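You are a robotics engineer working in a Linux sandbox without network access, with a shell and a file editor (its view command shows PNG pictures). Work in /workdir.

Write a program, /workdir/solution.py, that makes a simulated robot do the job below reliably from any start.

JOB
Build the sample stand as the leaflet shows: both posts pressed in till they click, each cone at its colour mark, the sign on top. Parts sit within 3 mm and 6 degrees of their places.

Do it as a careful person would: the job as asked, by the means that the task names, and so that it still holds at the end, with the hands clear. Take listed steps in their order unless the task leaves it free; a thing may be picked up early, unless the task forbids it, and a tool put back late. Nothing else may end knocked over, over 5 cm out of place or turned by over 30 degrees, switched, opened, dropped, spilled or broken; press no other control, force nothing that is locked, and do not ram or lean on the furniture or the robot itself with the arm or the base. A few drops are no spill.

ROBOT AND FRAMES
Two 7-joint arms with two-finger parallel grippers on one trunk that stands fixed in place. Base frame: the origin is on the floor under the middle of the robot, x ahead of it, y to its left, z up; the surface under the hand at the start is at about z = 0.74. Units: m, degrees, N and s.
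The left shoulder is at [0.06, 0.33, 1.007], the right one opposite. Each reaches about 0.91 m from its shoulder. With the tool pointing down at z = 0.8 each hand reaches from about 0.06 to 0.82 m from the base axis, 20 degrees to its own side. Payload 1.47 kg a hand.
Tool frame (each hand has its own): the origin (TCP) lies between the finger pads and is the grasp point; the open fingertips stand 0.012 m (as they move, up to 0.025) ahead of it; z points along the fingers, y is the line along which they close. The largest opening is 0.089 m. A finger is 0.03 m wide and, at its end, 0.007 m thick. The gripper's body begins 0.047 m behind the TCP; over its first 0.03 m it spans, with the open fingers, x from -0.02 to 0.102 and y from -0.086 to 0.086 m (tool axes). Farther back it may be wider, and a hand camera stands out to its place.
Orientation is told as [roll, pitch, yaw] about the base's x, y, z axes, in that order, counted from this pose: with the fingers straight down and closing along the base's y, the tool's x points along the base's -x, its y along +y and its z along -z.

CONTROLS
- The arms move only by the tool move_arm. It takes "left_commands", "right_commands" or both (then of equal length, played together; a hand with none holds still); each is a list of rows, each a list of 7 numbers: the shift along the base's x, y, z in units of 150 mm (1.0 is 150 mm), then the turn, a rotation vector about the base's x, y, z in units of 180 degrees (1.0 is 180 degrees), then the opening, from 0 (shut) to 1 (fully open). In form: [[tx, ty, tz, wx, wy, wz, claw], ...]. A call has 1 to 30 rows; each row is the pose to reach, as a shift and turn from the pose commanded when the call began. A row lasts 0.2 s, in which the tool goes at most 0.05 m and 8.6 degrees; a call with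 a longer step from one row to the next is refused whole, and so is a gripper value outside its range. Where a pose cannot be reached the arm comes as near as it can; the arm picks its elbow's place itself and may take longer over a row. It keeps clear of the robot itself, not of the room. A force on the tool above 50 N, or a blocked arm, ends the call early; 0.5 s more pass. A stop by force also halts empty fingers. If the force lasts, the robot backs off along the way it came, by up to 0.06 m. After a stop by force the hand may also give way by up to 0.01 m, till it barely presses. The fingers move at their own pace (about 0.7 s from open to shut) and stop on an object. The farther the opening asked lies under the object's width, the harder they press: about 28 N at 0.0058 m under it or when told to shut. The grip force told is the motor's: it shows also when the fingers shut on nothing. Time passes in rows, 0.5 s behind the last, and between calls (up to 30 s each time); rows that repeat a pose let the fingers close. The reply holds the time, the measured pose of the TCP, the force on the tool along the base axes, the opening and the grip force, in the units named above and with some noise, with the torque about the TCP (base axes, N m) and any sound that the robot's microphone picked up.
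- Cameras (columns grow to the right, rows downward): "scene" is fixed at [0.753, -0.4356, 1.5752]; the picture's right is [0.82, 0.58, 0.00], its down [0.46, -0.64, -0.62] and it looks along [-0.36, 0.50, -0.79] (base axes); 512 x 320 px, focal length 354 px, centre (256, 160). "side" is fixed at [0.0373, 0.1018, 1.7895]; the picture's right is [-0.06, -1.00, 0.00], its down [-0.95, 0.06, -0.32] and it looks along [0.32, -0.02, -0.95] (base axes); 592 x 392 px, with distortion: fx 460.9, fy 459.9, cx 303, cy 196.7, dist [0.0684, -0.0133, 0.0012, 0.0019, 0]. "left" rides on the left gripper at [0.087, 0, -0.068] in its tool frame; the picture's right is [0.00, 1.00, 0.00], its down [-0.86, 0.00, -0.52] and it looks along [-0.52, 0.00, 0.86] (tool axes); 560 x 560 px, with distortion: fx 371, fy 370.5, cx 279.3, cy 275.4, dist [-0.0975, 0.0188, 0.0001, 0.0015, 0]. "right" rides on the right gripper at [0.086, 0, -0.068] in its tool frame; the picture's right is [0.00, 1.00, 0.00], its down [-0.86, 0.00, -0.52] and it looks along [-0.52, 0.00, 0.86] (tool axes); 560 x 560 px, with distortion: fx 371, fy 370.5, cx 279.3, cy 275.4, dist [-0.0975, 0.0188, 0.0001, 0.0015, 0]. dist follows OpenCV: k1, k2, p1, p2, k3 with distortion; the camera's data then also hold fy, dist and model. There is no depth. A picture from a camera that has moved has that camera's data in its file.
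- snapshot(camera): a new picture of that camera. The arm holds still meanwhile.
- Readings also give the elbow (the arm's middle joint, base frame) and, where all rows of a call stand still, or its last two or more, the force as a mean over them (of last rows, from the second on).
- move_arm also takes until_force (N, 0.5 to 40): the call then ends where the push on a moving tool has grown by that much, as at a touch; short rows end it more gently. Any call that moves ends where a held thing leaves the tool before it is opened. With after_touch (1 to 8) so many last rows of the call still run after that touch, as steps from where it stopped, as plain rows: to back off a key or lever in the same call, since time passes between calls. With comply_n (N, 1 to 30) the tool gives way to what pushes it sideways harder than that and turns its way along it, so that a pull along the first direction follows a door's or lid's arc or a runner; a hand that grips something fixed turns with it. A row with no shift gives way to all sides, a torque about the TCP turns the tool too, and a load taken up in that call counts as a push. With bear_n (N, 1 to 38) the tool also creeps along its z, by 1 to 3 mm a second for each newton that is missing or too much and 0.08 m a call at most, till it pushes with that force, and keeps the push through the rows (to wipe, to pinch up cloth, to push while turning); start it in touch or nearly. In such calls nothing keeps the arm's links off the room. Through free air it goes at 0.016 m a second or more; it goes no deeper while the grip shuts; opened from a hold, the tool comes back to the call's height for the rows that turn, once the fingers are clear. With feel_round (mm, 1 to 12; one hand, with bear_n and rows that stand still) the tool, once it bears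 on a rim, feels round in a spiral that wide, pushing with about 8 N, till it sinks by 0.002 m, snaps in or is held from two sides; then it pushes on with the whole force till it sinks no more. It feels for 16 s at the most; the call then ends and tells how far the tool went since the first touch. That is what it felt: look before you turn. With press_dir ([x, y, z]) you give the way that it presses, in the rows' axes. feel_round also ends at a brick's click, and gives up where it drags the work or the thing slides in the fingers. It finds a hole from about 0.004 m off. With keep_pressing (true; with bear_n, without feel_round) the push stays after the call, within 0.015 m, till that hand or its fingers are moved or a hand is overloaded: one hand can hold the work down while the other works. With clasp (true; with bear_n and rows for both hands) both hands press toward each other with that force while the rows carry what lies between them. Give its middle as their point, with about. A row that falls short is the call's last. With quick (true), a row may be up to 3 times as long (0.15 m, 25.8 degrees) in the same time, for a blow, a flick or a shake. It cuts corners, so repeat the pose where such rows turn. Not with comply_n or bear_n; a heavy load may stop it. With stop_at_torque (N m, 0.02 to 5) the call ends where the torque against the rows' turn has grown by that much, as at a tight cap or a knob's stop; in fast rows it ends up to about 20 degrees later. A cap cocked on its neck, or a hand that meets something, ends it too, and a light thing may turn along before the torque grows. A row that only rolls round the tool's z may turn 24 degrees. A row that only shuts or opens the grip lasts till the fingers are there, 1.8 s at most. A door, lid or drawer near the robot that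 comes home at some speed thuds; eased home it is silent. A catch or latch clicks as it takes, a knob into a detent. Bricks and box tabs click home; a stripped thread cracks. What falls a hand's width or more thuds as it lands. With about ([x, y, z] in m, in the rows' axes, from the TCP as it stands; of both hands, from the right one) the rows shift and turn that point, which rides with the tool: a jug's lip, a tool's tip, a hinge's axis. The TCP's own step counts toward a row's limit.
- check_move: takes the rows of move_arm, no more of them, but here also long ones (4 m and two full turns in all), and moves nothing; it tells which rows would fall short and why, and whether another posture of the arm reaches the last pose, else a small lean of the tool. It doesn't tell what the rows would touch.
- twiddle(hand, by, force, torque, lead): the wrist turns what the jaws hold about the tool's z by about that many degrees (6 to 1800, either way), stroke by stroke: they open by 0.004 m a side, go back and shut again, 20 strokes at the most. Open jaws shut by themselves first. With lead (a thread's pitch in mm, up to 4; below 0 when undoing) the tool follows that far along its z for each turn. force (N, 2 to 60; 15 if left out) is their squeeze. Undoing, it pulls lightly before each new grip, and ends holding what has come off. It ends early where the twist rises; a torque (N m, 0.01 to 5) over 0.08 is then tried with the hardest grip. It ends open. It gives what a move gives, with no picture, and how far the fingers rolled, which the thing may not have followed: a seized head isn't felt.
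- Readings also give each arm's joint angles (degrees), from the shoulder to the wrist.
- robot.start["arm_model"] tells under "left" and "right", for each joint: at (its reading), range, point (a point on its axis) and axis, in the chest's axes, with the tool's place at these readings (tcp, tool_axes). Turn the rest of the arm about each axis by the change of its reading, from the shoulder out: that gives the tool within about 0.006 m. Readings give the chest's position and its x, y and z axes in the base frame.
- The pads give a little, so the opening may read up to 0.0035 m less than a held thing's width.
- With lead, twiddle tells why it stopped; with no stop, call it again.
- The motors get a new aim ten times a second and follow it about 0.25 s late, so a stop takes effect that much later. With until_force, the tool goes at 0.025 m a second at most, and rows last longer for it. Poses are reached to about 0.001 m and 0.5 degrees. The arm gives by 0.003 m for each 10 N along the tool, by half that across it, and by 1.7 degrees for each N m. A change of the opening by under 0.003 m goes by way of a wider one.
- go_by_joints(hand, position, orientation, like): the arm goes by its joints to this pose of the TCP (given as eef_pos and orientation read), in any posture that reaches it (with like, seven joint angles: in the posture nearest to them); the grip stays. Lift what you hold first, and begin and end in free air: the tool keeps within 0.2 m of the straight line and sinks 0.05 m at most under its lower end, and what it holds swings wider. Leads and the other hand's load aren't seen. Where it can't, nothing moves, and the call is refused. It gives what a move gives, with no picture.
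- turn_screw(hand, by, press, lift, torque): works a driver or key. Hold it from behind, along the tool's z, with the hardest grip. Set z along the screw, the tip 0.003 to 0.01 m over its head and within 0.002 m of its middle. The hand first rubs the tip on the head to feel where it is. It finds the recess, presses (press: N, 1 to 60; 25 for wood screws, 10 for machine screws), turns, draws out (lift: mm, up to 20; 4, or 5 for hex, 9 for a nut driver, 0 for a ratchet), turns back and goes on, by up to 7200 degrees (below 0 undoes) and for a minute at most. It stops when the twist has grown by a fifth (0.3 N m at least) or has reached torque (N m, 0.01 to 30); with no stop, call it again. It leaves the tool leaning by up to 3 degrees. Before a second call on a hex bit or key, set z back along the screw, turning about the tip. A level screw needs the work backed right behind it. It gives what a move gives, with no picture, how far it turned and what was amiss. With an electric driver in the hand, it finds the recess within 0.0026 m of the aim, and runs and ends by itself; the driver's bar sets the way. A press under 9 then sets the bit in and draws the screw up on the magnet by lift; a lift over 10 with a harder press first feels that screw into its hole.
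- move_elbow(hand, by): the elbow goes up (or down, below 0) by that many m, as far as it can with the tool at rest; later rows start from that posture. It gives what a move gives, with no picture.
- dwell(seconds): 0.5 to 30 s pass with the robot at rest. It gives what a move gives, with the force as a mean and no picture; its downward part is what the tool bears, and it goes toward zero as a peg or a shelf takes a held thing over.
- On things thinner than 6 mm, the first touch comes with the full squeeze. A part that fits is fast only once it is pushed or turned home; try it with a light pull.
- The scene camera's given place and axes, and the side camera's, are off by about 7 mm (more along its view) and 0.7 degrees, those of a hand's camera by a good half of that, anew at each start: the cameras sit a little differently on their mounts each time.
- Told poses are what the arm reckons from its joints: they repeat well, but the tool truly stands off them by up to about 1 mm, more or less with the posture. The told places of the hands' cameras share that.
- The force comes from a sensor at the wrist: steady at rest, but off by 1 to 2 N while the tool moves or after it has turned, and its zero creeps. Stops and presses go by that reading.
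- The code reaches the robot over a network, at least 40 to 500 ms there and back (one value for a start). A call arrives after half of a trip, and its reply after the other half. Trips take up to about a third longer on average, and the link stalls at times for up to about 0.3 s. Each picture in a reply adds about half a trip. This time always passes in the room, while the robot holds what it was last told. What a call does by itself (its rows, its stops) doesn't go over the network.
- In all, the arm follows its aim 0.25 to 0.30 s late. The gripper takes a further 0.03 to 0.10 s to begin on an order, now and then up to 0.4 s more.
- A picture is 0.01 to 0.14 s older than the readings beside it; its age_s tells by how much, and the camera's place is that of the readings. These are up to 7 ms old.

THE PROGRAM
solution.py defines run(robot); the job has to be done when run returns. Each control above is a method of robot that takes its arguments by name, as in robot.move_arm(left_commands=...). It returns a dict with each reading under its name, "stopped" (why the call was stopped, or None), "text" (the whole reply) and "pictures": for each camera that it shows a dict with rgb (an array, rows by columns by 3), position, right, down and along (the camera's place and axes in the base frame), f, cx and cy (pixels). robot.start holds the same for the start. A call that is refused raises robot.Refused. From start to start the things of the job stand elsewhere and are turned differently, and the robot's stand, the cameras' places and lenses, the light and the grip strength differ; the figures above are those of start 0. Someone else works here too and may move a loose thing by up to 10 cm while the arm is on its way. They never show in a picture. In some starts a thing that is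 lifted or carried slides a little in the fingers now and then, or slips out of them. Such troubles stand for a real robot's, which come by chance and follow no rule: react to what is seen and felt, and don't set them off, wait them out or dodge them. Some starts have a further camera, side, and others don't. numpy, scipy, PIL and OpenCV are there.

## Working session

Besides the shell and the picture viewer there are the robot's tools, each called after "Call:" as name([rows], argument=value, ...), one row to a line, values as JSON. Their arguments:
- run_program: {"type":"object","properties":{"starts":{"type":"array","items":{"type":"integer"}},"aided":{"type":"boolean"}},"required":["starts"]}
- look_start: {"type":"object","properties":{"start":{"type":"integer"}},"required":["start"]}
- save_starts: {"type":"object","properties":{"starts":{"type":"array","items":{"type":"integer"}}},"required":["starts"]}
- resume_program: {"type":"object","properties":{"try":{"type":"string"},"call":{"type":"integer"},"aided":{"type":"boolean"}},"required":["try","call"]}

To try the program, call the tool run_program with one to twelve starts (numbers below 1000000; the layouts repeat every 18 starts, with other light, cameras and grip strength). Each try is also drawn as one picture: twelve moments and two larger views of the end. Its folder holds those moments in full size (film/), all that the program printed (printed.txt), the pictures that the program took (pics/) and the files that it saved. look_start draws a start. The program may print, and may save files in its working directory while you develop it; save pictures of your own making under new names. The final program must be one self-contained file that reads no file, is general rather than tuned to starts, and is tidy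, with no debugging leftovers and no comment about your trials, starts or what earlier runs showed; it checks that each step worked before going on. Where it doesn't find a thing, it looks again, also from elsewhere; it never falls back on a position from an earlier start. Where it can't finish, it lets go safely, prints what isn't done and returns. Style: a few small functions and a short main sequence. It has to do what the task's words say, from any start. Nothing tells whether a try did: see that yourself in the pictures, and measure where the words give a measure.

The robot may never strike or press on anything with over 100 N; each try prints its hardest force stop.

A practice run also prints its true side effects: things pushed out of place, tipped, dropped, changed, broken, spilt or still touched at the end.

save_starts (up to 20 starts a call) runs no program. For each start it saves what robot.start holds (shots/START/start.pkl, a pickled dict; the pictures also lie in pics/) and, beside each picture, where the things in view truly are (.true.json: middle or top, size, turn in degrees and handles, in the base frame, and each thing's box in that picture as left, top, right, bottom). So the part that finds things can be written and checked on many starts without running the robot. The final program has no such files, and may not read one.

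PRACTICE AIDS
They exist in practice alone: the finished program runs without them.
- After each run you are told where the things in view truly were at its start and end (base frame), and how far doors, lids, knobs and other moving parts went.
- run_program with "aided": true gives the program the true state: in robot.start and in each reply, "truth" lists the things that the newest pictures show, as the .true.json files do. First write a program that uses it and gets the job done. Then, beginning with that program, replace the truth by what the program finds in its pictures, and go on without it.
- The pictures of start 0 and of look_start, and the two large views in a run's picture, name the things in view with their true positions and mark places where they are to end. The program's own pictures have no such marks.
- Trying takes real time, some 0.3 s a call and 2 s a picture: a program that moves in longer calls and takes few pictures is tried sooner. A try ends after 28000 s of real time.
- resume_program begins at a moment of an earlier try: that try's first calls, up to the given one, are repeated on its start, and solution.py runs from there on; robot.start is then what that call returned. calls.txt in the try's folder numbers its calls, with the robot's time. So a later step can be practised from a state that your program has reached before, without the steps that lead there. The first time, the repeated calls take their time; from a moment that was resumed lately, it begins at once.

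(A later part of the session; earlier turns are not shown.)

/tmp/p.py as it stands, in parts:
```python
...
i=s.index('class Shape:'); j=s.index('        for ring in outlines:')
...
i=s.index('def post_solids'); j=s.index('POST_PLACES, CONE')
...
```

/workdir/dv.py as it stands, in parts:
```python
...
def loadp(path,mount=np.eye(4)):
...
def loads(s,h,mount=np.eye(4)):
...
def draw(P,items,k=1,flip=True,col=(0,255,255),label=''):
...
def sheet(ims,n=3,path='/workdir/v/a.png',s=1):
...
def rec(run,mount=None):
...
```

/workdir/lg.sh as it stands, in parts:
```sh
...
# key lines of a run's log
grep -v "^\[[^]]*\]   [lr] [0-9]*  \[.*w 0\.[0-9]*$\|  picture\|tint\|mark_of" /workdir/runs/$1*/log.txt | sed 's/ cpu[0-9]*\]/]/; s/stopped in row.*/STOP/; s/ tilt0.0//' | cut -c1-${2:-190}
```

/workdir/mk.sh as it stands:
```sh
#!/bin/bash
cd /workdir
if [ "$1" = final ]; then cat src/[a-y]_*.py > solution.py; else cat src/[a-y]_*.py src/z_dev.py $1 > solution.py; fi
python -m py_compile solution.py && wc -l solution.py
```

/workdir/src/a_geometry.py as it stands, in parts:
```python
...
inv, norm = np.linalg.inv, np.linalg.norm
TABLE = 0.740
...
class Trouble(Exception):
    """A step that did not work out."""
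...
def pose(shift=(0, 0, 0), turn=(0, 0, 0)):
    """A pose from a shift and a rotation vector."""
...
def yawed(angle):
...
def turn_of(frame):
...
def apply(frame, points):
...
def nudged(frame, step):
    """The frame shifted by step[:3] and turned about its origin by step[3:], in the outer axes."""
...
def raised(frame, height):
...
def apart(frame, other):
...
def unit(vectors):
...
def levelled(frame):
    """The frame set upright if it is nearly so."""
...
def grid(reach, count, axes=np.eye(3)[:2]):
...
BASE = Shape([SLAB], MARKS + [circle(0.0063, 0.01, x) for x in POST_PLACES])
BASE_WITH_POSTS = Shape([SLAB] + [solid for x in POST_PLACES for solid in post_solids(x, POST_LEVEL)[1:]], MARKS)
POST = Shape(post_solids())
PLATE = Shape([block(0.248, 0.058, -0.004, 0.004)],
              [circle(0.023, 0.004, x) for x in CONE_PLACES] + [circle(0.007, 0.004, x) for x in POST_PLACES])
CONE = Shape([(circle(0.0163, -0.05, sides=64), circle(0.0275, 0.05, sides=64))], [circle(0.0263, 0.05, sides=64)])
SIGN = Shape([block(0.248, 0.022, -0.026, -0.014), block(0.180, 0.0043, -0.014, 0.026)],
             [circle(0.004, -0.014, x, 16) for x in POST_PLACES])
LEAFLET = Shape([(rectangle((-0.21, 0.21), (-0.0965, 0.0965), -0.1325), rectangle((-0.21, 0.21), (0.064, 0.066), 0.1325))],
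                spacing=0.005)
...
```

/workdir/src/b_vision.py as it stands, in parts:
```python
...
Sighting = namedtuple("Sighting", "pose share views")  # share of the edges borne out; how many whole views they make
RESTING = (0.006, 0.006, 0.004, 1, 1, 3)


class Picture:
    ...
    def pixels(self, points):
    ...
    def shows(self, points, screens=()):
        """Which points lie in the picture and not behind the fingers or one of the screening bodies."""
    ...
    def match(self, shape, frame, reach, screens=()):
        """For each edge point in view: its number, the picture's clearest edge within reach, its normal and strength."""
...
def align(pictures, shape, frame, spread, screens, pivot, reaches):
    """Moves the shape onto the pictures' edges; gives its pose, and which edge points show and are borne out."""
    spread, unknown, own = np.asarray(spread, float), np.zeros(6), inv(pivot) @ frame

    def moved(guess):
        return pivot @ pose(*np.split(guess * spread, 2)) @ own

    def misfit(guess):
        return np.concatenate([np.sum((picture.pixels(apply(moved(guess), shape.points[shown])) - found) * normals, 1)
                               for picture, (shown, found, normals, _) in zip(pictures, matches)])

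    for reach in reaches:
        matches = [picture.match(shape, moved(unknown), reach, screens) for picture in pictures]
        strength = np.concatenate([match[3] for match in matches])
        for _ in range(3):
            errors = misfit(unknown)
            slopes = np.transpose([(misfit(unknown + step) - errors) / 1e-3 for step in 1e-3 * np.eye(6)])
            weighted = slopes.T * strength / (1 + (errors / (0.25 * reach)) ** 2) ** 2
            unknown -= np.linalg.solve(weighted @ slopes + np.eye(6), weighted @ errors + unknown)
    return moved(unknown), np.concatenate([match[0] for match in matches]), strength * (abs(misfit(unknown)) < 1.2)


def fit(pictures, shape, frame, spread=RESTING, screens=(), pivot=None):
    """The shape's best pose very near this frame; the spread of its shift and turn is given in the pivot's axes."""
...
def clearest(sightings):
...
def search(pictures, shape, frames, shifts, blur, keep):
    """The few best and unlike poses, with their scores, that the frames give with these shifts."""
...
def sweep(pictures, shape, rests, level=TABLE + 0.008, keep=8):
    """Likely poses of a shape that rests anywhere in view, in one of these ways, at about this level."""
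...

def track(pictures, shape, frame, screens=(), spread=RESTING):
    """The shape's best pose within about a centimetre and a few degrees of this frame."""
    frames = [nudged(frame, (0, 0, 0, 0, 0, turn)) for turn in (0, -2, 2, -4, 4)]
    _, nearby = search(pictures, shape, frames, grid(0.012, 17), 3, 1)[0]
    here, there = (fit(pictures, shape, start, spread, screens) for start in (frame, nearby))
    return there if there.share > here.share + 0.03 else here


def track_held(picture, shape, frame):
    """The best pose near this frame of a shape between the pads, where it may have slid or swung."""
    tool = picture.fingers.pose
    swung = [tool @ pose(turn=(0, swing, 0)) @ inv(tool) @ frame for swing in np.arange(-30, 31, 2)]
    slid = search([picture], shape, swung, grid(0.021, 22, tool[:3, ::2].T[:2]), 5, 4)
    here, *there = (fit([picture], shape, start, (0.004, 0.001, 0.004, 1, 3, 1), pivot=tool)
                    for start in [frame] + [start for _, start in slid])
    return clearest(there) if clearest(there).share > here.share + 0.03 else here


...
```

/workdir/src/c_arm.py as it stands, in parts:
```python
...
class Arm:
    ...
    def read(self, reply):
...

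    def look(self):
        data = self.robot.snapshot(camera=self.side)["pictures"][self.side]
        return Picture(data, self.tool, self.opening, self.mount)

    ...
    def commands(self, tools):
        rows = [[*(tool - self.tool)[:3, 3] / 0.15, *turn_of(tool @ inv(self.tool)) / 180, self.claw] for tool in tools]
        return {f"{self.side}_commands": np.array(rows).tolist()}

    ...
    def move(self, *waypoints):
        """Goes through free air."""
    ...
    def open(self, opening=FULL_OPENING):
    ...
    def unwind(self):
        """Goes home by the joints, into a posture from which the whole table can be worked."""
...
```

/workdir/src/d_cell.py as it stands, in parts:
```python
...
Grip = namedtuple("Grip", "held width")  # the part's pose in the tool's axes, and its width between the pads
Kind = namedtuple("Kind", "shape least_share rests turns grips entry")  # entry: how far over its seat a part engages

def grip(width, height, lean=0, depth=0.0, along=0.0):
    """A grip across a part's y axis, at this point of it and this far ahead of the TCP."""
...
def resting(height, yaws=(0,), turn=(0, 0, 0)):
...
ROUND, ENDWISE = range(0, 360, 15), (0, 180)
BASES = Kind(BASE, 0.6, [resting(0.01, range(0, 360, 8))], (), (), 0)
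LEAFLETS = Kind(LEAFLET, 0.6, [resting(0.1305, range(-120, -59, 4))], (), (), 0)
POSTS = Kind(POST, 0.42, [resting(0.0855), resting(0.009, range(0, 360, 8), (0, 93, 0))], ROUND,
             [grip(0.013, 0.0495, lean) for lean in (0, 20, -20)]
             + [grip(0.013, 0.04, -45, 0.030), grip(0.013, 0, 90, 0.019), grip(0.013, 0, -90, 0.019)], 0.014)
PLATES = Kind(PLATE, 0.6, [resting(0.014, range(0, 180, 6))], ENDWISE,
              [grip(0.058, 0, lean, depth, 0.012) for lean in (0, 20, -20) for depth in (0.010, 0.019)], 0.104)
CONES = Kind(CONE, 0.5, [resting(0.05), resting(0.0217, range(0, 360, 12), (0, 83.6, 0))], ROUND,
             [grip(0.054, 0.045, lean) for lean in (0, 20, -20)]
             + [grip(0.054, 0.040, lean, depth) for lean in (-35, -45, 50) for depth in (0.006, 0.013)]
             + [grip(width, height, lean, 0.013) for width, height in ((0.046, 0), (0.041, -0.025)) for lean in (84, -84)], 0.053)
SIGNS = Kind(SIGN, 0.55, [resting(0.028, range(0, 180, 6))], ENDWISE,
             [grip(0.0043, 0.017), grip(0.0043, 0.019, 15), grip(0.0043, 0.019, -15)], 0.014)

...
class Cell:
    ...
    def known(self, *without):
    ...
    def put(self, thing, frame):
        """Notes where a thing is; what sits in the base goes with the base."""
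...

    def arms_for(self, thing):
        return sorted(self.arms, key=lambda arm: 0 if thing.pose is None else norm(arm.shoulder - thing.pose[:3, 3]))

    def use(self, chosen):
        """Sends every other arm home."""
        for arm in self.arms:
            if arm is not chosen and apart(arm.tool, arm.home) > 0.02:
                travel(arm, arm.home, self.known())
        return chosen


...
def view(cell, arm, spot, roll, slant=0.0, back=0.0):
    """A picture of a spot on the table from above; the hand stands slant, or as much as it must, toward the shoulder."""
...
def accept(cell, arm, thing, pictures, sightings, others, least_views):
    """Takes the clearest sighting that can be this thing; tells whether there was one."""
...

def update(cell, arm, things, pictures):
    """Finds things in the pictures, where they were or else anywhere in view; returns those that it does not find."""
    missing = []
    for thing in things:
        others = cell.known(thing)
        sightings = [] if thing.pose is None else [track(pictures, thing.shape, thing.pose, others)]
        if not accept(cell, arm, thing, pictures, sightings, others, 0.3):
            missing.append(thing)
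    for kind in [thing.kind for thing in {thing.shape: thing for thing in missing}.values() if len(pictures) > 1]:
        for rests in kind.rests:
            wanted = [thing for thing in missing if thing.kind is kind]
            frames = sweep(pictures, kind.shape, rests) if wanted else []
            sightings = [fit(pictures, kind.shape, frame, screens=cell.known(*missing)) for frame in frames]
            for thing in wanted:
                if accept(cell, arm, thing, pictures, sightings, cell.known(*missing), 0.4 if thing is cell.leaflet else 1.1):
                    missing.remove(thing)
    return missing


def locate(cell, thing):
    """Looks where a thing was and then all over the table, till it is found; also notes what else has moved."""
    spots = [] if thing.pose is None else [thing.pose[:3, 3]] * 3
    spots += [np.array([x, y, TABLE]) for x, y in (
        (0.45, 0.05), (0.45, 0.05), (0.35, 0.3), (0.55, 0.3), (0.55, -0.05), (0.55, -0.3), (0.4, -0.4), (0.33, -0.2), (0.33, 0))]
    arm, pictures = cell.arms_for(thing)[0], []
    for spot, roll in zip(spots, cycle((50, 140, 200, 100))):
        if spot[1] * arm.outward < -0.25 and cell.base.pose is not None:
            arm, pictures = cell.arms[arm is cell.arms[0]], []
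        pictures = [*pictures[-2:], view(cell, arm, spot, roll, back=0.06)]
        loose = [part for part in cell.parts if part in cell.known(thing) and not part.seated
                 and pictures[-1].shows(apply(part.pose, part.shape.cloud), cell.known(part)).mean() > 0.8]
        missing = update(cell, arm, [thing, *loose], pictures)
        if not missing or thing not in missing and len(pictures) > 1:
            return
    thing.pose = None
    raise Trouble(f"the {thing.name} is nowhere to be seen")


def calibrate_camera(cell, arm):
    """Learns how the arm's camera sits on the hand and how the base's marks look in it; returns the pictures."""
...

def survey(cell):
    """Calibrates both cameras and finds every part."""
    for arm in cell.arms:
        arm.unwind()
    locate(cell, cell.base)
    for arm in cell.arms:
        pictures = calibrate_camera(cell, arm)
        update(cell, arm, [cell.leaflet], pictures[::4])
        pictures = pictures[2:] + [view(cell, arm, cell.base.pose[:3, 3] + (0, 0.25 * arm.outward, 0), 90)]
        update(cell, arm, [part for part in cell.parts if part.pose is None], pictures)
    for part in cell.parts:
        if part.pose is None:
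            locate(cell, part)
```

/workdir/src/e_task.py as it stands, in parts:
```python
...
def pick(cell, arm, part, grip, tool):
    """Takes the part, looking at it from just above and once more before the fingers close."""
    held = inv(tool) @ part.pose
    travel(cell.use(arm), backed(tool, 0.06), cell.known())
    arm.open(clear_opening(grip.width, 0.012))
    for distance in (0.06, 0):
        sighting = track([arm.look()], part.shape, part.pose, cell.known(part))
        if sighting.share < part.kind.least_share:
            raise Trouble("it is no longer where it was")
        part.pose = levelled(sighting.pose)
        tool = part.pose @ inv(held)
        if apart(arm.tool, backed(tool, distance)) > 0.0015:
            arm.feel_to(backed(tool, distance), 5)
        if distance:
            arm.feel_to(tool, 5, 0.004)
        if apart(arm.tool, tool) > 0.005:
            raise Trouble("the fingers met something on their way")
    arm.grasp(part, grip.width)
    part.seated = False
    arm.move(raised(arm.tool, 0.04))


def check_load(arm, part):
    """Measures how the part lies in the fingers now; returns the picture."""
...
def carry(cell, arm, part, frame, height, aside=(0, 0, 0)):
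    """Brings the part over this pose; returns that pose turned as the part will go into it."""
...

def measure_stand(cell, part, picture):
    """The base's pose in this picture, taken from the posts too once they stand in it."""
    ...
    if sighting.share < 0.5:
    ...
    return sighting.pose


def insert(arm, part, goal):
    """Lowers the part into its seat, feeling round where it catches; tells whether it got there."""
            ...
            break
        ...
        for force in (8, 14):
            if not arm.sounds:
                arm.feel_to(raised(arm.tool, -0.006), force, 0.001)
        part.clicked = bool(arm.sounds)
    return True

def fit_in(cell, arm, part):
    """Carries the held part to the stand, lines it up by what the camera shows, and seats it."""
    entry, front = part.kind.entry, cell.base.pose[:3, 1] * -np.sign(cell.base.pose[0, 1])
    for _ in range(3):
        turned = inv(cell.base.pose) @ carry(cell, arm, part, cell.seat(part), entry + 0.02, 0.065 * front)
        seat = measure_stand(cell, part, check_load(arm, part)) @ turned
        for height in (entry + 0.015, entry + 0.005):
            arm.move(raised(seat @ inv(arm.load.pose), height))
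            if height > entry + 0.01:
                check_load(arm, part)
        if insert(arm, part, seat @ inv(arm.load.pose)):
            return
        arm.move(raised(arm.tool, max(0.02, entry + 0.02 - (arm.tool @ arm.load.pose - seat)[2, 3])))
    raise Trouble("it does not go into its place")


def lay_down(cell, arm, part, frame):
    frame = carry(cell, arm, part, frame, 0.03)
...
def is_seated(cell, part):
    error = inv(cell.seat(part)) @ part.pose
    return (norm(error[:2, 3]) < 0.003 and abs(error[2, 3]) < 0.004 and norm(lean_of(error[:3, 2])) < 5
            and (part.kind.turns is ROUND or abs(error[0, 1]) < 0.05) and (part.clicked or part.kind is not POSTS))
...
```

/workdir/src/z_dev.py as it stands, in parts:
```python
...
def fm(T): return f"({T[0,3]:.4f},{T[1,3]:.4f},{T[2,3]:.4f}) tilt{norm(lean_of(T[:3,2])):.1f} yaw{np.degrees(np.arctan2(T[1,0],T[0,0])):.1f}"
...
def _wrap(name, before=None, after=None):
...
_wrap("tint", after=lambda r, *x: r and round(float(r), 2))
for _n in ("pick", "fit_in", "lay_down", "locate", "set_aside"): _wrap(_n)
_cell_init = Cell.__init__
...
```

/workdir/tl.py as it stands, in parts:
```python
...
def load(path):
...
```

```bash
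cd /workdir && cp -r src src_008 && python - <<'E'
import re
def sub(f,a,b,n=1):
    s=open(f).read(); assert s.count(a)>=1,(f,a); open(f,'w').write(s.replace(a,b) if n==0 else s.replace(a,b,n))
f='src/b_vision.py'
sub(f,"RESTING = (0.006, 0.006, 0.004, 1, 1, 3)\n","RESTING, UNMOVED = (0.006, 0.006, 0.004, 1, 1, 3), (0.0015, 0.0015, 0.0007, 0.2, 0.2, 0.5)  # spreads of shift and turn\n")
sub(f,"""        strength = np.concatenate([match[3] for match in matches])
""","""        strength = np.concatenate([match[3] for match in matches])
        weight = strength * min(1, 50 * len(pictures) / (strength.sum() + 1))  # neighbouring points err together
""")
sub(f,"weighted = slopes.T * strength /","weighted = slopes.T * weight /")
sub(f,'''def track(pictures, shape, frame, screens=(), spread=RESTING):''','''def track(pictures, shape, frame, screens=()):''')
sub(f,'''    here, there = (fit(pictures, shape, start, spread, screens) for start in (frame, nearby))
    return there if there.share > here.share + 0.03 else here
''','''    here, there = fit(pictures, shape, frame, UNMOVED, screens), fit(pictures, shape, nearby, RESTING, screens)
    return there if there.share > here.share + 0.05 else here
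''')
sub(f,'''    here, *there = (fit([picture], shape, start, (0.004, 0.001, 0.004, 1, 3, 1), pivot=tool)
                    for start in [frame] + [start for _, start in slid])
    return clearest(there) if clearest(there).share > here.share + 0.03 else here
''','''    here = fit([picture], shape, frame, (0.0015, 0.001, 0.001, 0.5, 1, 0.7), pivot=tool)
    there = clearest(fit([picture], shape, start, (0.004, 0.001, 0.004, 1, 3, 1), pivot=tool)
                     for start in [frame] + [start for _, start in slid])
    return there if there.share > here.share + 0.05 else here
''')
f='src/c_arm.py'
sub(f,'''        rows = [[*(tool - self.tool)[:3, 3] / 0.15, *turn_of(tool @ inv(self.tool)) / 180, self.claw] for tool in tools]
''','''        rows, turn = [], np.zeros(3)
        for tool in tools:
            shortest = turn_of(tool @ inv(self.tool))
            turn = min(shortest, shortest - 360 * unit(shortest), key=lambda onward: norm(onward - turn))
            rows.append([*(tool - self.tool)[:3, 3] / 0.15, *turn / 180, self.claw])
''')
E
cat > t10.py <<'E'
from dv import *
MS=pickle.load(open('mounts.pkl','rb'))
MODES={'plate':(PLATES,0,'left','hole plate'),'sign':(SIGNS,0,'right','header sign'),'post':(POSTS,0,'left','wooden post'),'postL':(POSTS,1,'left','xx'),'cone':(CONES,0,'right','cone'),'coneL':(CONES,1,'right','cone')}
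for s in map(int,sys.argv[2:]):
    T=loads(s,'left').truth; line=f'{s}: '
    for m in sys.argv[1].split(','):
        kind,k,h,name=MODES[m]; M=MS[s,h] if (s,h) not in ((0,'right'),(2,'right'),(16,'right')) else np.eye(4)
        P=[loadp(f'runs/006_start{s}/{h}{v}.pkl',M) for v in 'AB']
        for p in P: T=T+[t for t in p.truth if not any(t['centre']==u['centre'] for u in T)]
        res=[]
        for f in sweep(P,kind.shape,kind.rests[k]):
            f,q,n=fit(P,kind.shape,f)
            good=[t for t in T if name in t['name'] and norm(np.array(t['centre'])-f[:3,3])<0.025 and (t['tilt']>45)==(k==1)]
            res.append((q,n,tuple(good[0]['centre']) if good else None,f))
        want=[tuple(t['centre']) for t in T if name in t['name'] and (t['tilt']>45)==(k==1)]
        tr=[max([r for r in res if r[2]==w] or [(0,0)],key=lambda r:r[0]) for w in want]
        fa=max([r[:2] for r in res if r[2] is None and r[1]>1.1] or [(0,0)])
        line+=f"{m} "+','.join(f'{r[0]:.2f}' + (f"({norm(r[3][:3,3]-r[2])*1e3:.0f})" if r[0] else '') for r in tr)+f' F{fa[0]:.2f}| '
    print(line,flush=True)
E
(python t10.py post,postL,plate,sign,cone,coneL 0 2 3 8 > v/o1.txt &  python t10.py post,postL,plate,sign,cone,coneL 9 13 16 17 > v/o2.txt; wait); cat v/o1.txt v/o2.txt
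```

```text
0: post 0.66(4),0.68(3) F0.31| postL  F0.52| plate 0.92(2) F0.56| sign 0.64(6) F0.34| cone 0.66(5),0.53(2) F0.41| coneL 0.64(9) F0.51| 
2: post 0.64(4),0.61(3) F0.39| postL  F0.43| plate 0.98(3) F0.60| sign 0.53(13) F0.49| cone 0.69(5),0.84(11),0.69(10) F0.30| coneL  F0.41| 
3: post 0.62(3),0.64(1) F0.34| postL  F0.29| plate 0.89(4) F0.48| sign 0.69(1) F0.51| cone 0.73(3),0.85(2) F0.29| coneL 0.78(4) F0.57| 
8: post 0.66(5),0.80(3) F0.27| postL  F0.59| plate 0.95(3) F0.55| sign 0.81(3) F0.33| cone 0.85(4),0.89(3),0.78(3) F0.29| coneL  F0.60| 
9: post 0.72(7),0.81(6) F0.40| postL  F0.61| plate 0.95(5) F0.56| sign 0.68(2) F0.39| cone 0.86(3),0.84(3) F0.36| coneL 0.91(3) F0.60| 
13: post 0.74(3),0.69(3) F0.39| postL  F0.44| plate 0.94(3) F0.55| sign 0.88(2) F0.45| cone 0.83(2),0.84(3),0.79(3) F0.30| coneL  F0.65| 
16: post 0.67(2),0.69(2) F0.33| postL  F0.44| plate 0.95(2) F0.60| sign 0.62(7) F0.48| cone 0.86(5),0.79(9) F0.38| coneL 0.55(4) F0.66| 
17: post 0.78(4),0.83(4) F0.43| postL  F0.49| plate 0.95(3) F0.61| sign 0.77(4) F0.45| cone 0.87(2),0.74(3) F0.46| coneL 0.90(3) F0.63| 
```

```bash
cd /workdir && cat > t11.py <<'E'
from dv import *
MS=pickle.load(open('mounts.pkl','rb'))
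ims=[]
for s,h,kind,k in ((16,'right',CONES,1),(13,'right',CONES,1),(9,'left',POSTS,1),(17,'left',PLATES,0),(0,'right',CONES,1),(2,'right',SIGNS,0)):
    M=MS[s,h] if (s,h) not in ((0,'right'),(2,'right'),(16,'right')) else np.eye(4)
    P=[loadp(f'runs/006_start{s}/{h}{v}.pkl',M) for v in 'AB']
    S=sorted([fit(P,kind.shape,f) for f in sweep(P,kind.shape,kind.rests[k])],key=lambda s:-s.share)
    S=[x for x in S if x.views>1.1][:3]
    ims.append(draw(P[0],[(kind.shape,x.pose) for x in S],label=f'{s} '+' '.join(f'{x.share:.2f}' for x in S)))
sheet(ims,3,s=0.9)
E
python t11.py
```

```text
(no output)
```

View /workdir/v/a.png

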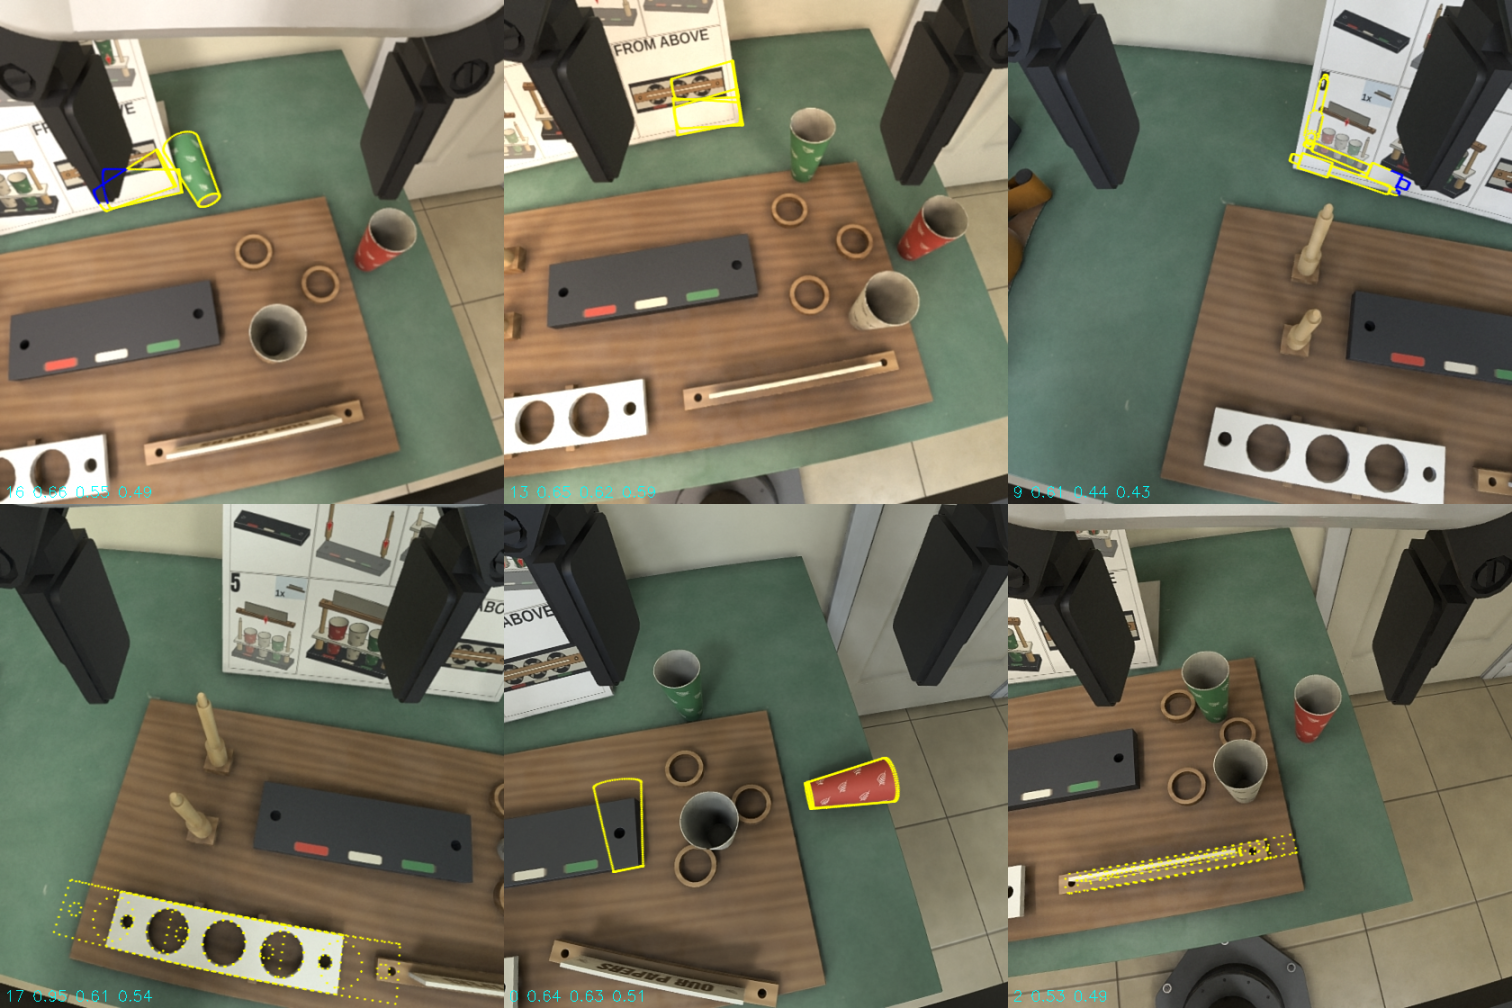

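```bash
cd /workdir && cat > ed.py <<'E'
def sub(f,a,b,n=1):
    f='/workdir/src/'+[x for x in __import__('os').listdir('/workdir/src') if x.startswith(f)][0]
    s=open(f).read(); assert s.count(a)>=1,(f,a[:60]); assert n==0 or s.count(a)==1,('many',a[:60]); open(f,'w').write(s.replace(a,b))
def redef(f,name,new):
    import re
    f='/workdir/src/'+[x for x in __import__('os').listdir('/workdir/src') if x.startswith(f)][0]
    s=open(f).read(); m=re.search(r'^def '+name+r'\(.*?(?=^\S|\Z)',s+'',re.S|re.M) if False else None
    lines=s.split('\n'); i=[k for k,l in enumerate(lines) if l.lstrip().startswith('def '+name+'(')]; assert len(i)==1,(name,i); i=i[0]
    ind=len(lines[i])-len(lines[i].lstrip()); j=i+1
    while j<len(lines) and (not lines[j].strip() or len(lines[j])-len(lines[j].lstrip())>ind): j+=1
    while not lines[j-1].strip(): j-=1
    lines[i:j]=new.strip('\n').split('\n') if new.strip() else []
    open(f,'w').write('\n'.join(lines))
E
python - <<'E'
from ed import *
redef('b','sweep','''
def sweep(pictures, shape, rests, screens=(), keep=8):
    """Likely poses of a shape that rests anywhere in view, in one of these ways, on the table or on the board."""
    cells = np.array(list(product(np.arange(0.2, 0.85, 0.08), np.arange(-0.64, 0.65, 0.08), [TABLE + 0.008])))
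    cells = [cell for cell in cells if any(norm(cell - picture.camera[:3, 3]) < 0.7
                                           and picture.shows(cell + grid(0.04, 2), screens).any() for picture in pictures)]
    rough = search(pictures, shape, [pose(cell) @ rest for cell in cells for rest in rests], grid(0.036, 10), 6, 12 * keep)
    rough = [frame for _, frame in rough if any(picture.shows(frame[None, :3, 3], screens).any() for picture in pictures)]
    shifts = np.vstack([grid(0.008, 7) + (0, 0, height) for height in (-0.008, 0.004)])
    likely = [search(pictures, shape, [nudged(frame, (0, 0, 0, 0, 0, turn)) for turn in np.arange(-4.5, 5, 1.5)], shifts, 2.5, 1)[0]
              for frame in rough[:6 * keep]]
    return [frame for _, frame in sorted(likely, key=lambda entry: -entry[0])[:keep]]
''')
sub('d','Kind = namedtuple("Kind", "shape least_share rests turns grips entry")  # entry: how far over its seat a part engages',
 'Kind = namedtuple("Kind", "shape least_share least_views rests turns grips entry aside", defaults=((), (), 0, 0))\n# entry: how far over its seat a part engages; aside: how far off it is held for the camera to see the stand')
sub('d','Kind(BASE, 0.6, [resting(0.01, range(0, 360, 8))], (), (), 0)','Kind(BASE, 0.6, 0.6, [resting(0.01, range(0, 360, 8))])')
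sub('d','Kind(LEAFLET, 0.6, [resting(0.1305, range(-120, -59, 4))], (), (), 0)','Kind(LEAFLET, 0.6, 0.3, [resting(0.1305, range(-120, -59, 4))])')
sub('d','Kind(POST, 0.42,','Kind(POST, 0.42, 1.1,')
sub('d','Kind(PLATE, 0.6,','Kind(PLATE, 0.65, 1.1,')
sub('d','(0.010, 0.019)], 0.104)','(0.010, 0.019)], 0.104, 0.135)')
sub('d','Kind(CONE, 0.5,','Kind(CONE, 0.5, 1.1,')
sub('d','Kind(SIGN, 0.55,','Kind(SIGN, 0.55, 1.1,')
sub('d','grip(0.0043, 0.019, -15)], 0.014)','grip(0.0043, 0.019, -15)], 0.014, 0.08)')
redef('d','arms_for','''
    def arms_for(self, thing):
        """The arms, the nearer first; one that is out already counts as a little nearer."""
        return sorted(self.arms, key=lambda arm: 0.12 * arm.is_home() + (thing.pose is not None and norm(arm.shoulder - thing.pose[:3, 3])))
''')
sub('d','if arm is not chosen and apart(arm.tool, arm.home) > 0.02:','if arm is not chosen and not arm.is_home():')
sub('c','    def look(self):','    def is_home(self):\n        return apart(self.tool, self.home) < 0.02\n\n    def look(self):')
redef('d','update','''
def update(cell, arm, things, pictures):
    """Finds things in the pictures, where they were or else anywhere in view; returns those that it does not find."""
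    missing = []
    for thing in things:
        others = cell.known(thing)
        sightings = [] if thing.pose is None else [track(pictures, thing.shape, thing.pose, others)]
        if not accept(cell, arm, thing, pictures, sightings, others, 0.3):
            missing.append(thing)
    kinds = [kind for kind in (BASES, LEAFLETS, PLATES, SIGNS, POSTS, CONES) if kind.least_views < len(pictures)]
    for lying, kind in product((False, True), kinds):
        wanted, others = [thing for thing in missing if thing.kind is kind], cell.known(*missing)
        if wanted and lying < len(kind.rests):
            sightings = [fit(pictures, kind.shape, frame, screens=others)
                         for frame in sweep(pictures, kind.shape, kind.rests[lying], others)]
            for thing in wanted:
                if accept(cell, arm, thing, pictures, sightings, cell.known(*missing), kind.least_views):
                    missing.remove(thing)
    return missing
''')
redef('d','locate','''
def locate(cell, thing):
    """Looks where a thing was and then all over the table, till it is found; also notes what else has moved."""
    spots = [] if thing.pose is None else [thing.pose[:3, 3]] * 3
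    spots += [np.array([x, y, TABLE]) for x, y in (
        (0.48, 0.05), (0.48, 0.05), (0.35, 0.3), (0.55, 0.3), (0.55, -0.05), (0.55, -0.3), (0.4, -0.4), (0.33, -0.2), (0.33, 0))]
    arm, pictures = cell.arms_for(thing)[0], []
    for spot, roll in zip(spots, cycle((50, 140, 200, 100))):
        if spot[1] * arm.outward < -0.25 and cell.base.pose is not None:
            arm, pictures = cell.arms[arm is cell.arms[0]], []
        pictures = [*(pictures[-2:] if arm.mark_tints else []), view(cell, arm, spot, roll, back=0.06)]
        in_view = [other for other in cell.known(thing, cell.leaflet) if not other.seated
                   and pictures[-1].shows(apply(other.pose, other.shape.cloud), cell.known(other)).mean() > 0.8]
        missing = update(cell, arm, [thing, *in_view], pictures)
        if not missing or thing not in missing and len(pictures) > 1:
            return
    thing.pose = None
    raise Trouble(f"the {thing.name} is nowhere to be seen")
''')
redef('d','survey','''
def survey(cell):
    """Calibrates both cameras and finds every part."""
    for arm in cell.arms:
        arm.unwind()
    locate(cell, cell.base)
    for arm, likely in zip(cell.arms, ([*cell.posts, cell.plate], [*cell.cones, cell.sign])):
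        pictures = calibrate_camera(cell, arm)
        update(cell, arm, [cell.leaflet], pictures[::4])
        pictures = pictures[2:] + [view(cell, arm, cell.base.pose[:3, 3] + (0, 0.25 * arm.outward, 0), 90)]
        update(cell, arm, likely, pictures)
    for part in cell.parts:
        if part.pose is None:
            locate(cell, part)
''')
# handling
sub('e','''        part.pose = levelled(sighting.pose)
        tool = part.pose @ inv(held)
''','''        spin = turn_of(inv(part.pose) @ sighting.pose)[2] if part.kind.turns is ROUND else 0
        part.pose = levelled(sighting.pose) @ yawed(-spin)
        tool = part.pose @ inv(held)
''')
redef('e','measure_stand','''
def measure_stand(cell, picture):
    """Notes the base's pose in this picture, taken from the posts too once they stand in it."""
    shape, members = (BASE_WITH_POSTS, cell.posts) if all(post.seated for post in cell.posts) else (BASE, [])
    sighting = track([picture], shape, cell.base.pose, cell.known(cell.base, *members))
    if sighting.share < 0.5:
        raise Trouble("the base is no longer where it was")
    cell.put(cell.base, levelled(sighting.pose))
''')
redef('e','fit_in','''
def fit_in(cell, arm, part):
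    """Carries the held part to the stand, lines it up by what the camera shows, and seats it."""
    entry, front = part.kind.entry, cell.base.pose[:3, 1] * -np.sign(cell.base.pose[0, 1])
    for _ in range(3):
        turned = inv(cell.base.pose) @ carry(cell, arm, part, cell.seat(part), entry + 0.02, part.kind.aside * front)
        measure_stand(cell, check_load(arm, part))
        seat = cell.base.pose @ turned
        if part.kind.aside:
            arm.move(raised(seat @ inv(arm.load.pose), entry + 0.02))
            check_load(arm, part)
        arm.move(raised(seat @ inv(arm.load.pose), entry + 0.005))
        if insert(arm, part, seat @ inv(arm.load.pose)):
            return
        arm.move(raised(arm.tool, max(0.02, entry + 0.02 - (arm.tool @ arm.load.pose - seat)[2, 3])))
    raise Trouble("it does not go into its place")
''')
sub('e','''            if not arm.sounds:
''','''            if "snap" not in arm.sounds:
''')
sub('e','part.clicked = bool(arm.sounds)','part.clicked = "snap" in arm.sounds')
sub('e','norm(error[:2, 3]) < 0.003 and abs(error[2, 3]) < 0.004','norm(error[:2, 3]) < 0.004 and abs(error[2, 3]) < 0.005')
sub('e','''    part.seated = False
    arm.move''','''    part.seated = part.clicked = False
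    arm.move''')
sub('z','''for _n in ("pick",''','''_wrap("measure_stand", after=lambda r, c, p: fm(c.base.pose))
for _n in ("pick",''')
E
./mk.sh
```

```text
1069 solution.py
```

Call:
run_program(starts=[0,3])

```text
start 0: the program ran to its end; ended at 708 s after 180 calls; force stops 0; side effects: none; picture: runs/009_start0/film.png
truly, at the start (base frame, m): white hole plate middle [0.29, 0.26, 0.768], turned -90.0 degrees; red sample cone middle [0.444, -0.27, 0.761], turned -160.0 degrees; cream sample cone middle [0.415, -0.102, 0.802], turned 120.0 degrees; green sample cone middle [0.599, -0.086, 0.79], turned -110.0 degrees; header sign middle [0.279, -0.019, 0.778], turned 71.0 degrees; wooden post middle [0.405, 0.31, 0.835], turned -90.0 degrees; wooden post middle [0.495, 0.31, 0.835], turned -90.0 degrees; stand leaflet middle [0.724, 0.243, 0.873], turned -85.0 degrees; slate stand base middle [0.435, 0.12, 0.762], turned -90.0 degrees; sample kit board middle [0.405, 0.12, 0.754], turned -90.0 degrees; blue tape gun middle [0.399, 0.729, 0.769], turned 10.0 degrees
truly, at the end (base frame, m): white hole plate middle [0.29, 0.26, 0.768], turned -90.0 degrees; red sample cone middle [0.444, -0.27, 0.761], turned -160.0 degrees; cream sample cone middle [0.415, -0.102, 0.802], turned 120.0 degrees; green sample cone middle [0.599, -0.086, 0.79], turned -110.0 degrees; header sign middle [0.279, -0.019, 0.778], turned 71.0 degrees; wooden post middle [0.405, 0.31, 0.835], turned -90.0 degrees; wooden post middle [0.4, -0.023, 0.779], turned -6.0 degrees; blue tape gun middle [0.399, 0.729, 0.769], turned 10.0 degrees
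truly, parts that move: order carton right bottom flap turns from 90 (shut) to 0 (open) degrees: -0 at the start, -0 to -0 on the way, -0 at the end; order carton right wall turns from 90 (shut) to 0 (open) degrees: 2 at the start, 2 to 2 on the way, 2 at the end; order carton back bottom flap turns from 90 (shut) to 0 (open) degrees: 0 at the start, 0 to 0 on the way, 0 at the end; order carton back wall turns from 90 (shut) to 0 (open) degrees: 178 at the start, 178 to 178 on the way, 178 at the end; order carton back top flap turns from 90 (shut) to 0 (open) degrees: 0 at the start, 0 to 0 on the way, 0 at the end; order carton right top flap turns from 90 (shut) to 0 (open) degrees: -0 at the start, -0 to -0 on the way, -0 at the end
post 1: it slipped out of the fingers
post 1: it is no longer where it was
post 1: the post 1 is nowhere to be seen
post 1: the post 1 is nowhere to be seen
post 1: the post 1 is nowhere to be seen
post 1: the post 1 is nowhere to be seen
post 1: the post 1 is nowhere to be seen
Stopped: the post 1 could not be put in its place. Not in place: post 1, post 2, hole plate, cone 1, cone 2, cone 3, sign
calls 180 pictures 70 clock 707.9 cpu 340

start 3: the program ran to its end; ended at 276 s after 138 calls; force stops 0; side effects: none; picture: runs/009_start3/film.png
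truly, at the start (base frame, m): white hole plate middle [0.29, 0.21, 0.768], turned -90.0 degrees; red sample cone middle [0.473, -0.148, 0.802], turned 12.0 degrees; cream sample cone middle [0.385, -0.12, 0.802], turned -90.0 degrees; green sample cone middle [0.649, -0.121, 0.761], turned 93.0 degrees; header sign middle [0.309, -0.096, 0.778], turned 100.0 degrees; wooden post middle [0.405, 0.26, 0.835], turned -90.0 degrees; wooden post middle [0.495, 0.26, 0.835], turned -90.0 degrees; slate stand base middle [0.435, 0.07, 0.762], turned -90.0 degrees; sample kit board middle [0.405, 0.07, 0.754], turned -90.0 degrees
truly, at the end (base frame, m): white hole plate middle [0.434, 0.071, 0.821], turned -90.0 degrees; red sample cone middle [0.473, -0.148, 0.802], turned 12.0 degrees; cream sample cone middle [0.385, -0.12, 0.802], turned -90.0 degrees; green sample cone middle [0.649, -0.121, 0.761], turned 93.0 degrees; header sign middle [0.309, -0.096, 0.778], turned 100.0 degrees; wooden post middle [0.435, 0.178, 0.84], turned -110.0 degrees; wooden post middle [0.435, -0.038, 0.84], turned -85.0 degrees; blue tape gun middle [0.399, 0.679, 0.769], turned 10.0 degrees
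cone 3: no grip takes it to its place
cone 3: no grip takes it to its place
cone 3: no grip takes it to its place
cone 3: no grip takes it to its place
cone 3: no grip takes it to its place
cone 3: no grip takes it to its place
Stopped: the cone 3 could not be put in its place. Not in place: cone 1, cone 2, cone 3, sign
calls 138 pictures 51 clock 276.4 cpu 44
```

```bash
cd /workdir && grep -n "" runs/009_start0/log.txt | sed -n '/mount ====/,$p' | grep -v "picture\|tint\|mark_of" | sed 's/ cpu[0-9]*\]/]/; s/stopped in row.*/STOP/' | cut -c1-200 | head -50; ls runs/009_start0/film
```

```text
71:[32 81s] mount =========== post 1
72:[33 104s]   r 15  [0.3197, -0.47, 1.0805] [0.0, -0.1, -75.0] F [0.6, 1.9, -1.1] w 0.0888
73:[34 107s]   l 12  [0.4553, 0.2662, 1.0498] [-0.1, 0.3, 47.5] F [0.2, 0.3, 0.4] w 0.0888
75:[35 107s] track -> POST (0.4962,0.3112,0.8356) tilt0.1 yaw4.5 share 0.69 views 1.0
76:[35 107s] accept -> post 1 (0.4962,0.3112,0.8356) tilt0.0 yaw4.5 of 0.69/1.0
77:[35 107s] track -> POST (0.4057,0.3112,0.8358) tilt0.1 yaw-2.0 share 0.71 views 1.0
78:[35 107s] accept -> post 2 (0.4057,0.3112,0.8358) tilt0.0 yaw-2.0 of 0.71/1.0
79:[35 107s] is_seated -> False [-299.8   61.3   -4. ]
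80:[36 107s] plan -> left grip 0 (0.4962,0.3112,0.8851) tilt0.0 yaw124.5
81:[37 111s]   l 15  [0.4965, 0.3118, 0.945] [0.4, -0.3, 124.6] F [0.0, 0.4, 0.6] w 0.0888
82:[38 112s]   l 1  [0.4965, 0.3118, 0.9449] [0.4, -0.3, 124.6] F [-0.2, 0.3, 0.6] w 0.0367
84:[39 112s] track -> POST (0.4946,0.3114,0.8366) tilt0.4 yaw0.6 share 0.69 views 1.0
85:[40 114s]   l 2 {'until_force': 5} [0.4945, 0.3118, 0.9462] [-0.1, 0.2, 124.6] F [0.0, 0.1, -0.1] w 0.0367
86:[41 118s]   l 16 {'until_force': 5} [0.4948, 0.3111, 0.8868] [-0.1, 0.2, 124.6] F [0.0, -0.2, 0.2] w 0.0367
88:[42 118s] track -> POST (0.4948,0.3118,0.8371) tilt0.1 yaw4.5 share 0.75 views 1.0
89:[43 119s]   l 1  [0.4945, 0.3112, 0.8867] [-0.1, -0.1, 124.6] F [0.0, -0.1, -0.1] w 0.0129
90:[44 121s]   l 4  [0.4944, 0.3109, 0.9268] [-0.1, -0.1, 124.6] F [0.1, 0.0, -0.5] w 0.0129
92:[45 121s] track_held -> POST (0.4946,0.3119,0.8766) tilt0.2 yaw4.5 share 0.76 views 0.7 moved(tool) [-0.3 -0.1  0.5] [ 0.1 -0.2  0. ]
93:[47 125s]   l 13  [0.4346, 0.0113, 0.9228] [-0.1, 0.0, 60.3] F [-0.2, -0.1, -0.1] w 0.0 STOP
94:[47 125s] fit_in TROUBLE it slipped out of the fingers
95:[48 126s]   l 1  [0.4346, 0.0113, 0.9228] [-0.1, 0.0, 60.3] F [-0.2, -0.1, -0.2] w 0.012
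96:[49 127s]   l 4  [0.4344, 0.0116, 0.9729] [-0.1, 0.0, 60.3] F [0.1, -0.1, -0.2] w 0.012
97:[50 129s]   l 1  [0.4344, 0.0116, 0.9728] [-0.1, 0.0, 60.3] F [0.0, -0.2, -0.1] w 0.0888
98:[51 132s]   l 12  [0.4539, 0.2674, 1.0501] [0.0, 0.0, 47.7] F [-0.1, -0.2, 0.0] w 0.0888
100:[52 132s] track -> POST (0.4948,0.3125,0.8768) tilt0.2 yaw4.5 share 0.10 views 1.0
101:[52 132s] accept -> post 1 False of 0.10/1.0
102:[52 132s] track -> POST (0.4058,0.3115,0.8359) tilt0.1 yaw-2.0 share 0.68 views 1.0
103:[52 132s] accept -> post 2 (0.4058,0.3115,0.8359) tilt0.0 yaw-2.0 of 0.68/1.0
104:[53 136s]   l 16  [0.5397, 0.2717, 1.0499] [0.1, -0.1, 137.5] F [-0.1, 0.1, 0.0] w 0.0888
106:[54 136s] track -> POST (0.4950,0.3127,0.8766) tilt0.2 yaw4.5 share 0.07 views 2.0
107:[54 136s] accept -> post 1 False of 0.07/2.0
108:[54 136s] track -> POST (0.4056,0.3110,0.8362) tilt0.1 yaw-2.0 share 0.70 views 2.0
109:[54 136s] accept -> post 2 (0.4056,0.3110,0.8362) tilt0.0 yaw-2.0 of 0.70/2.0
110:[54 136s] track -> PLATE (0.2905,0.2608,0.7692) tilt0.0 yaw89.9 share 0.89 views 1.4
111:[54 136s] accept -> hole plate (0.2905,0.2608,0.7692) tilt0.0 yaw89.9 of 0.89/1.4
112:[54 136s] accept -> post 1 False of 0.31/1.2 0.29/2.0 0.28/0.9 0.26/0.9 0.24/1.9
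113:[54 136s] accept -> post 1 (0.3612,0.6722,0.7622) tilt93.0 yaw7.4 of 0.51/1.2 0.47/1.4 0.36/1.3 0.35/1.4 0.28/1.9
114:[54 136s] is_seated -> False [-661.   -73.3  -77.4]
115:[55 136s] check left hand would fall short: row 8, 9, 10 (row 8: joint 7 at its end (1 is at the shoulder); short by 0.033 m and 8.0 degrees; another posture of the arm reaches the last pose)
116:[56 136s] check left hand would fall short: row 7, 8, 9, 10, 11 (row 7: joint 4 at its end (1 is at the shoulder); short by 0.072 m and 20.0 degrees; another posture of the arm reaches the last po
117:[56 136s] plan -> None
118:[57 146s]   l 17  [0.3606, 0.6719, 1.0498] [0.0, 0.2, 98.9] F [0.0, -0.2, 0.0] w 0.0888
120:[59 150s]   l 16  [0.3613, 0.6721, 1.0499] [0.1, -0.2, -171.7] F [-0.1, 0.0, 0.0] w 0.0888
122:[60 150s] free_rests -> 237
123:[61 150s] plan -> left grip 3 (0.2996,0.6638,0.7802) tilt48.0 yaw-172.2
124:[61 150s] plan_regrip -> (0.3612,0.6422,0.7610) tilt93.0 yaw180.0
125:[62 154s]   l 12  [0.2553, 0.6577, 0.8201] [0.1, 48.1, -172.0] F [-0.2, -0.2, -0.1] w 0.0888
126:[63 156s]   l 1  [0.2554, 0.6577, 0.8202] [0.1, 48.1, -172.0] F [-0.4, -0.1, -0.1] w 0.0367
128:[64 156s] track -> POST (0.3488,0.6846,0.7625) tilt93.0 yaw9.7 share 0.14 views 1.0
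129:[64 156s] pick TROUBLE it is no longer where it was
00_0s.png
01_27s.png
02_54s.png
03_104s.png
04_132s.png
05_170s.png
06_222s.png
07_290s.png
08_372s.png
09_496s.png
10_591s.png
11_708s.png
```

View /workdir/runs/009_start0/film.png

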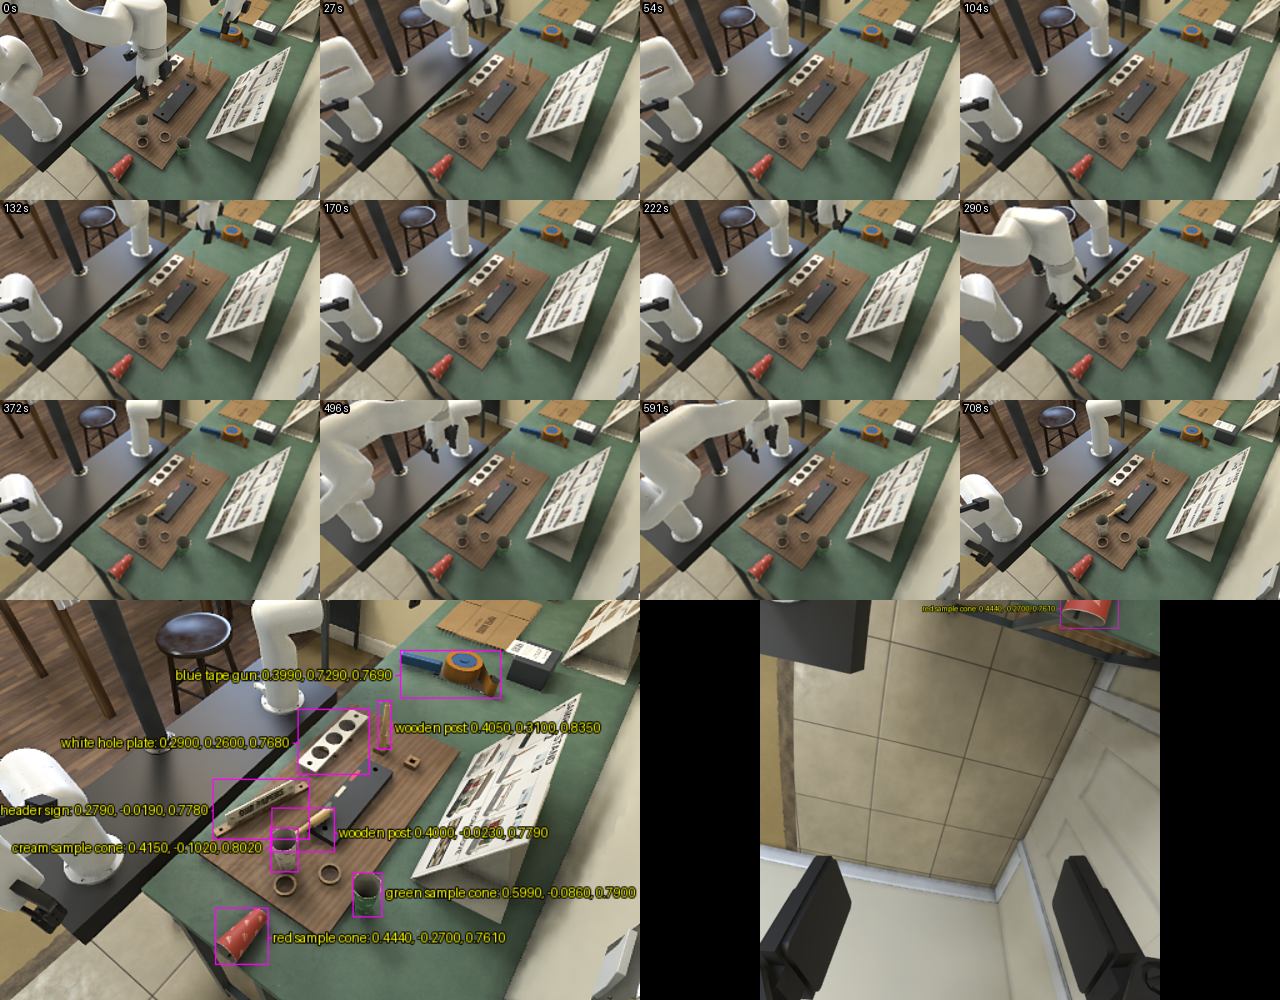

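```bash
cd /workdir && sed -n 44,49p runs/009_start0/calls.txt | cut -c1-400; cat > t12.py <<'E'
from dv import *
R=rec('009_start0')
ims=[]
for n,P in R.items():
    if n>14 and P.shows(np.array([[0.4,-0.023,0.779]]))[0] and len(ims)<6 and n<36 and norm(P.camera[:3,3]-(0.4,-0.023,0.779))<0.42:
        u=P.pixels(np.array([[0.4,-0.023,0.779]]))[0].astype(int).clip(130,430)
        im=cv2.resize(P.raw[u[1]-130:u[1]+130,u[0]-130:u[0]+130,::-1],None,fx=2,fy=2,interpolation=cv2.INTER_CUBIC); cv2.putText(im,str(n),(5,20),0,.6,(255,255,0)); ims.append(im)
sheet(ims,3,s=0.8)
E
python t12.py
```

```text
44 120.6 s move_arm
45 120.7 s snapshot
46 121.2 s check_move
47 124.8 s move_arm
48 125.8 s move_arm
49 127.2 s move_arm
```

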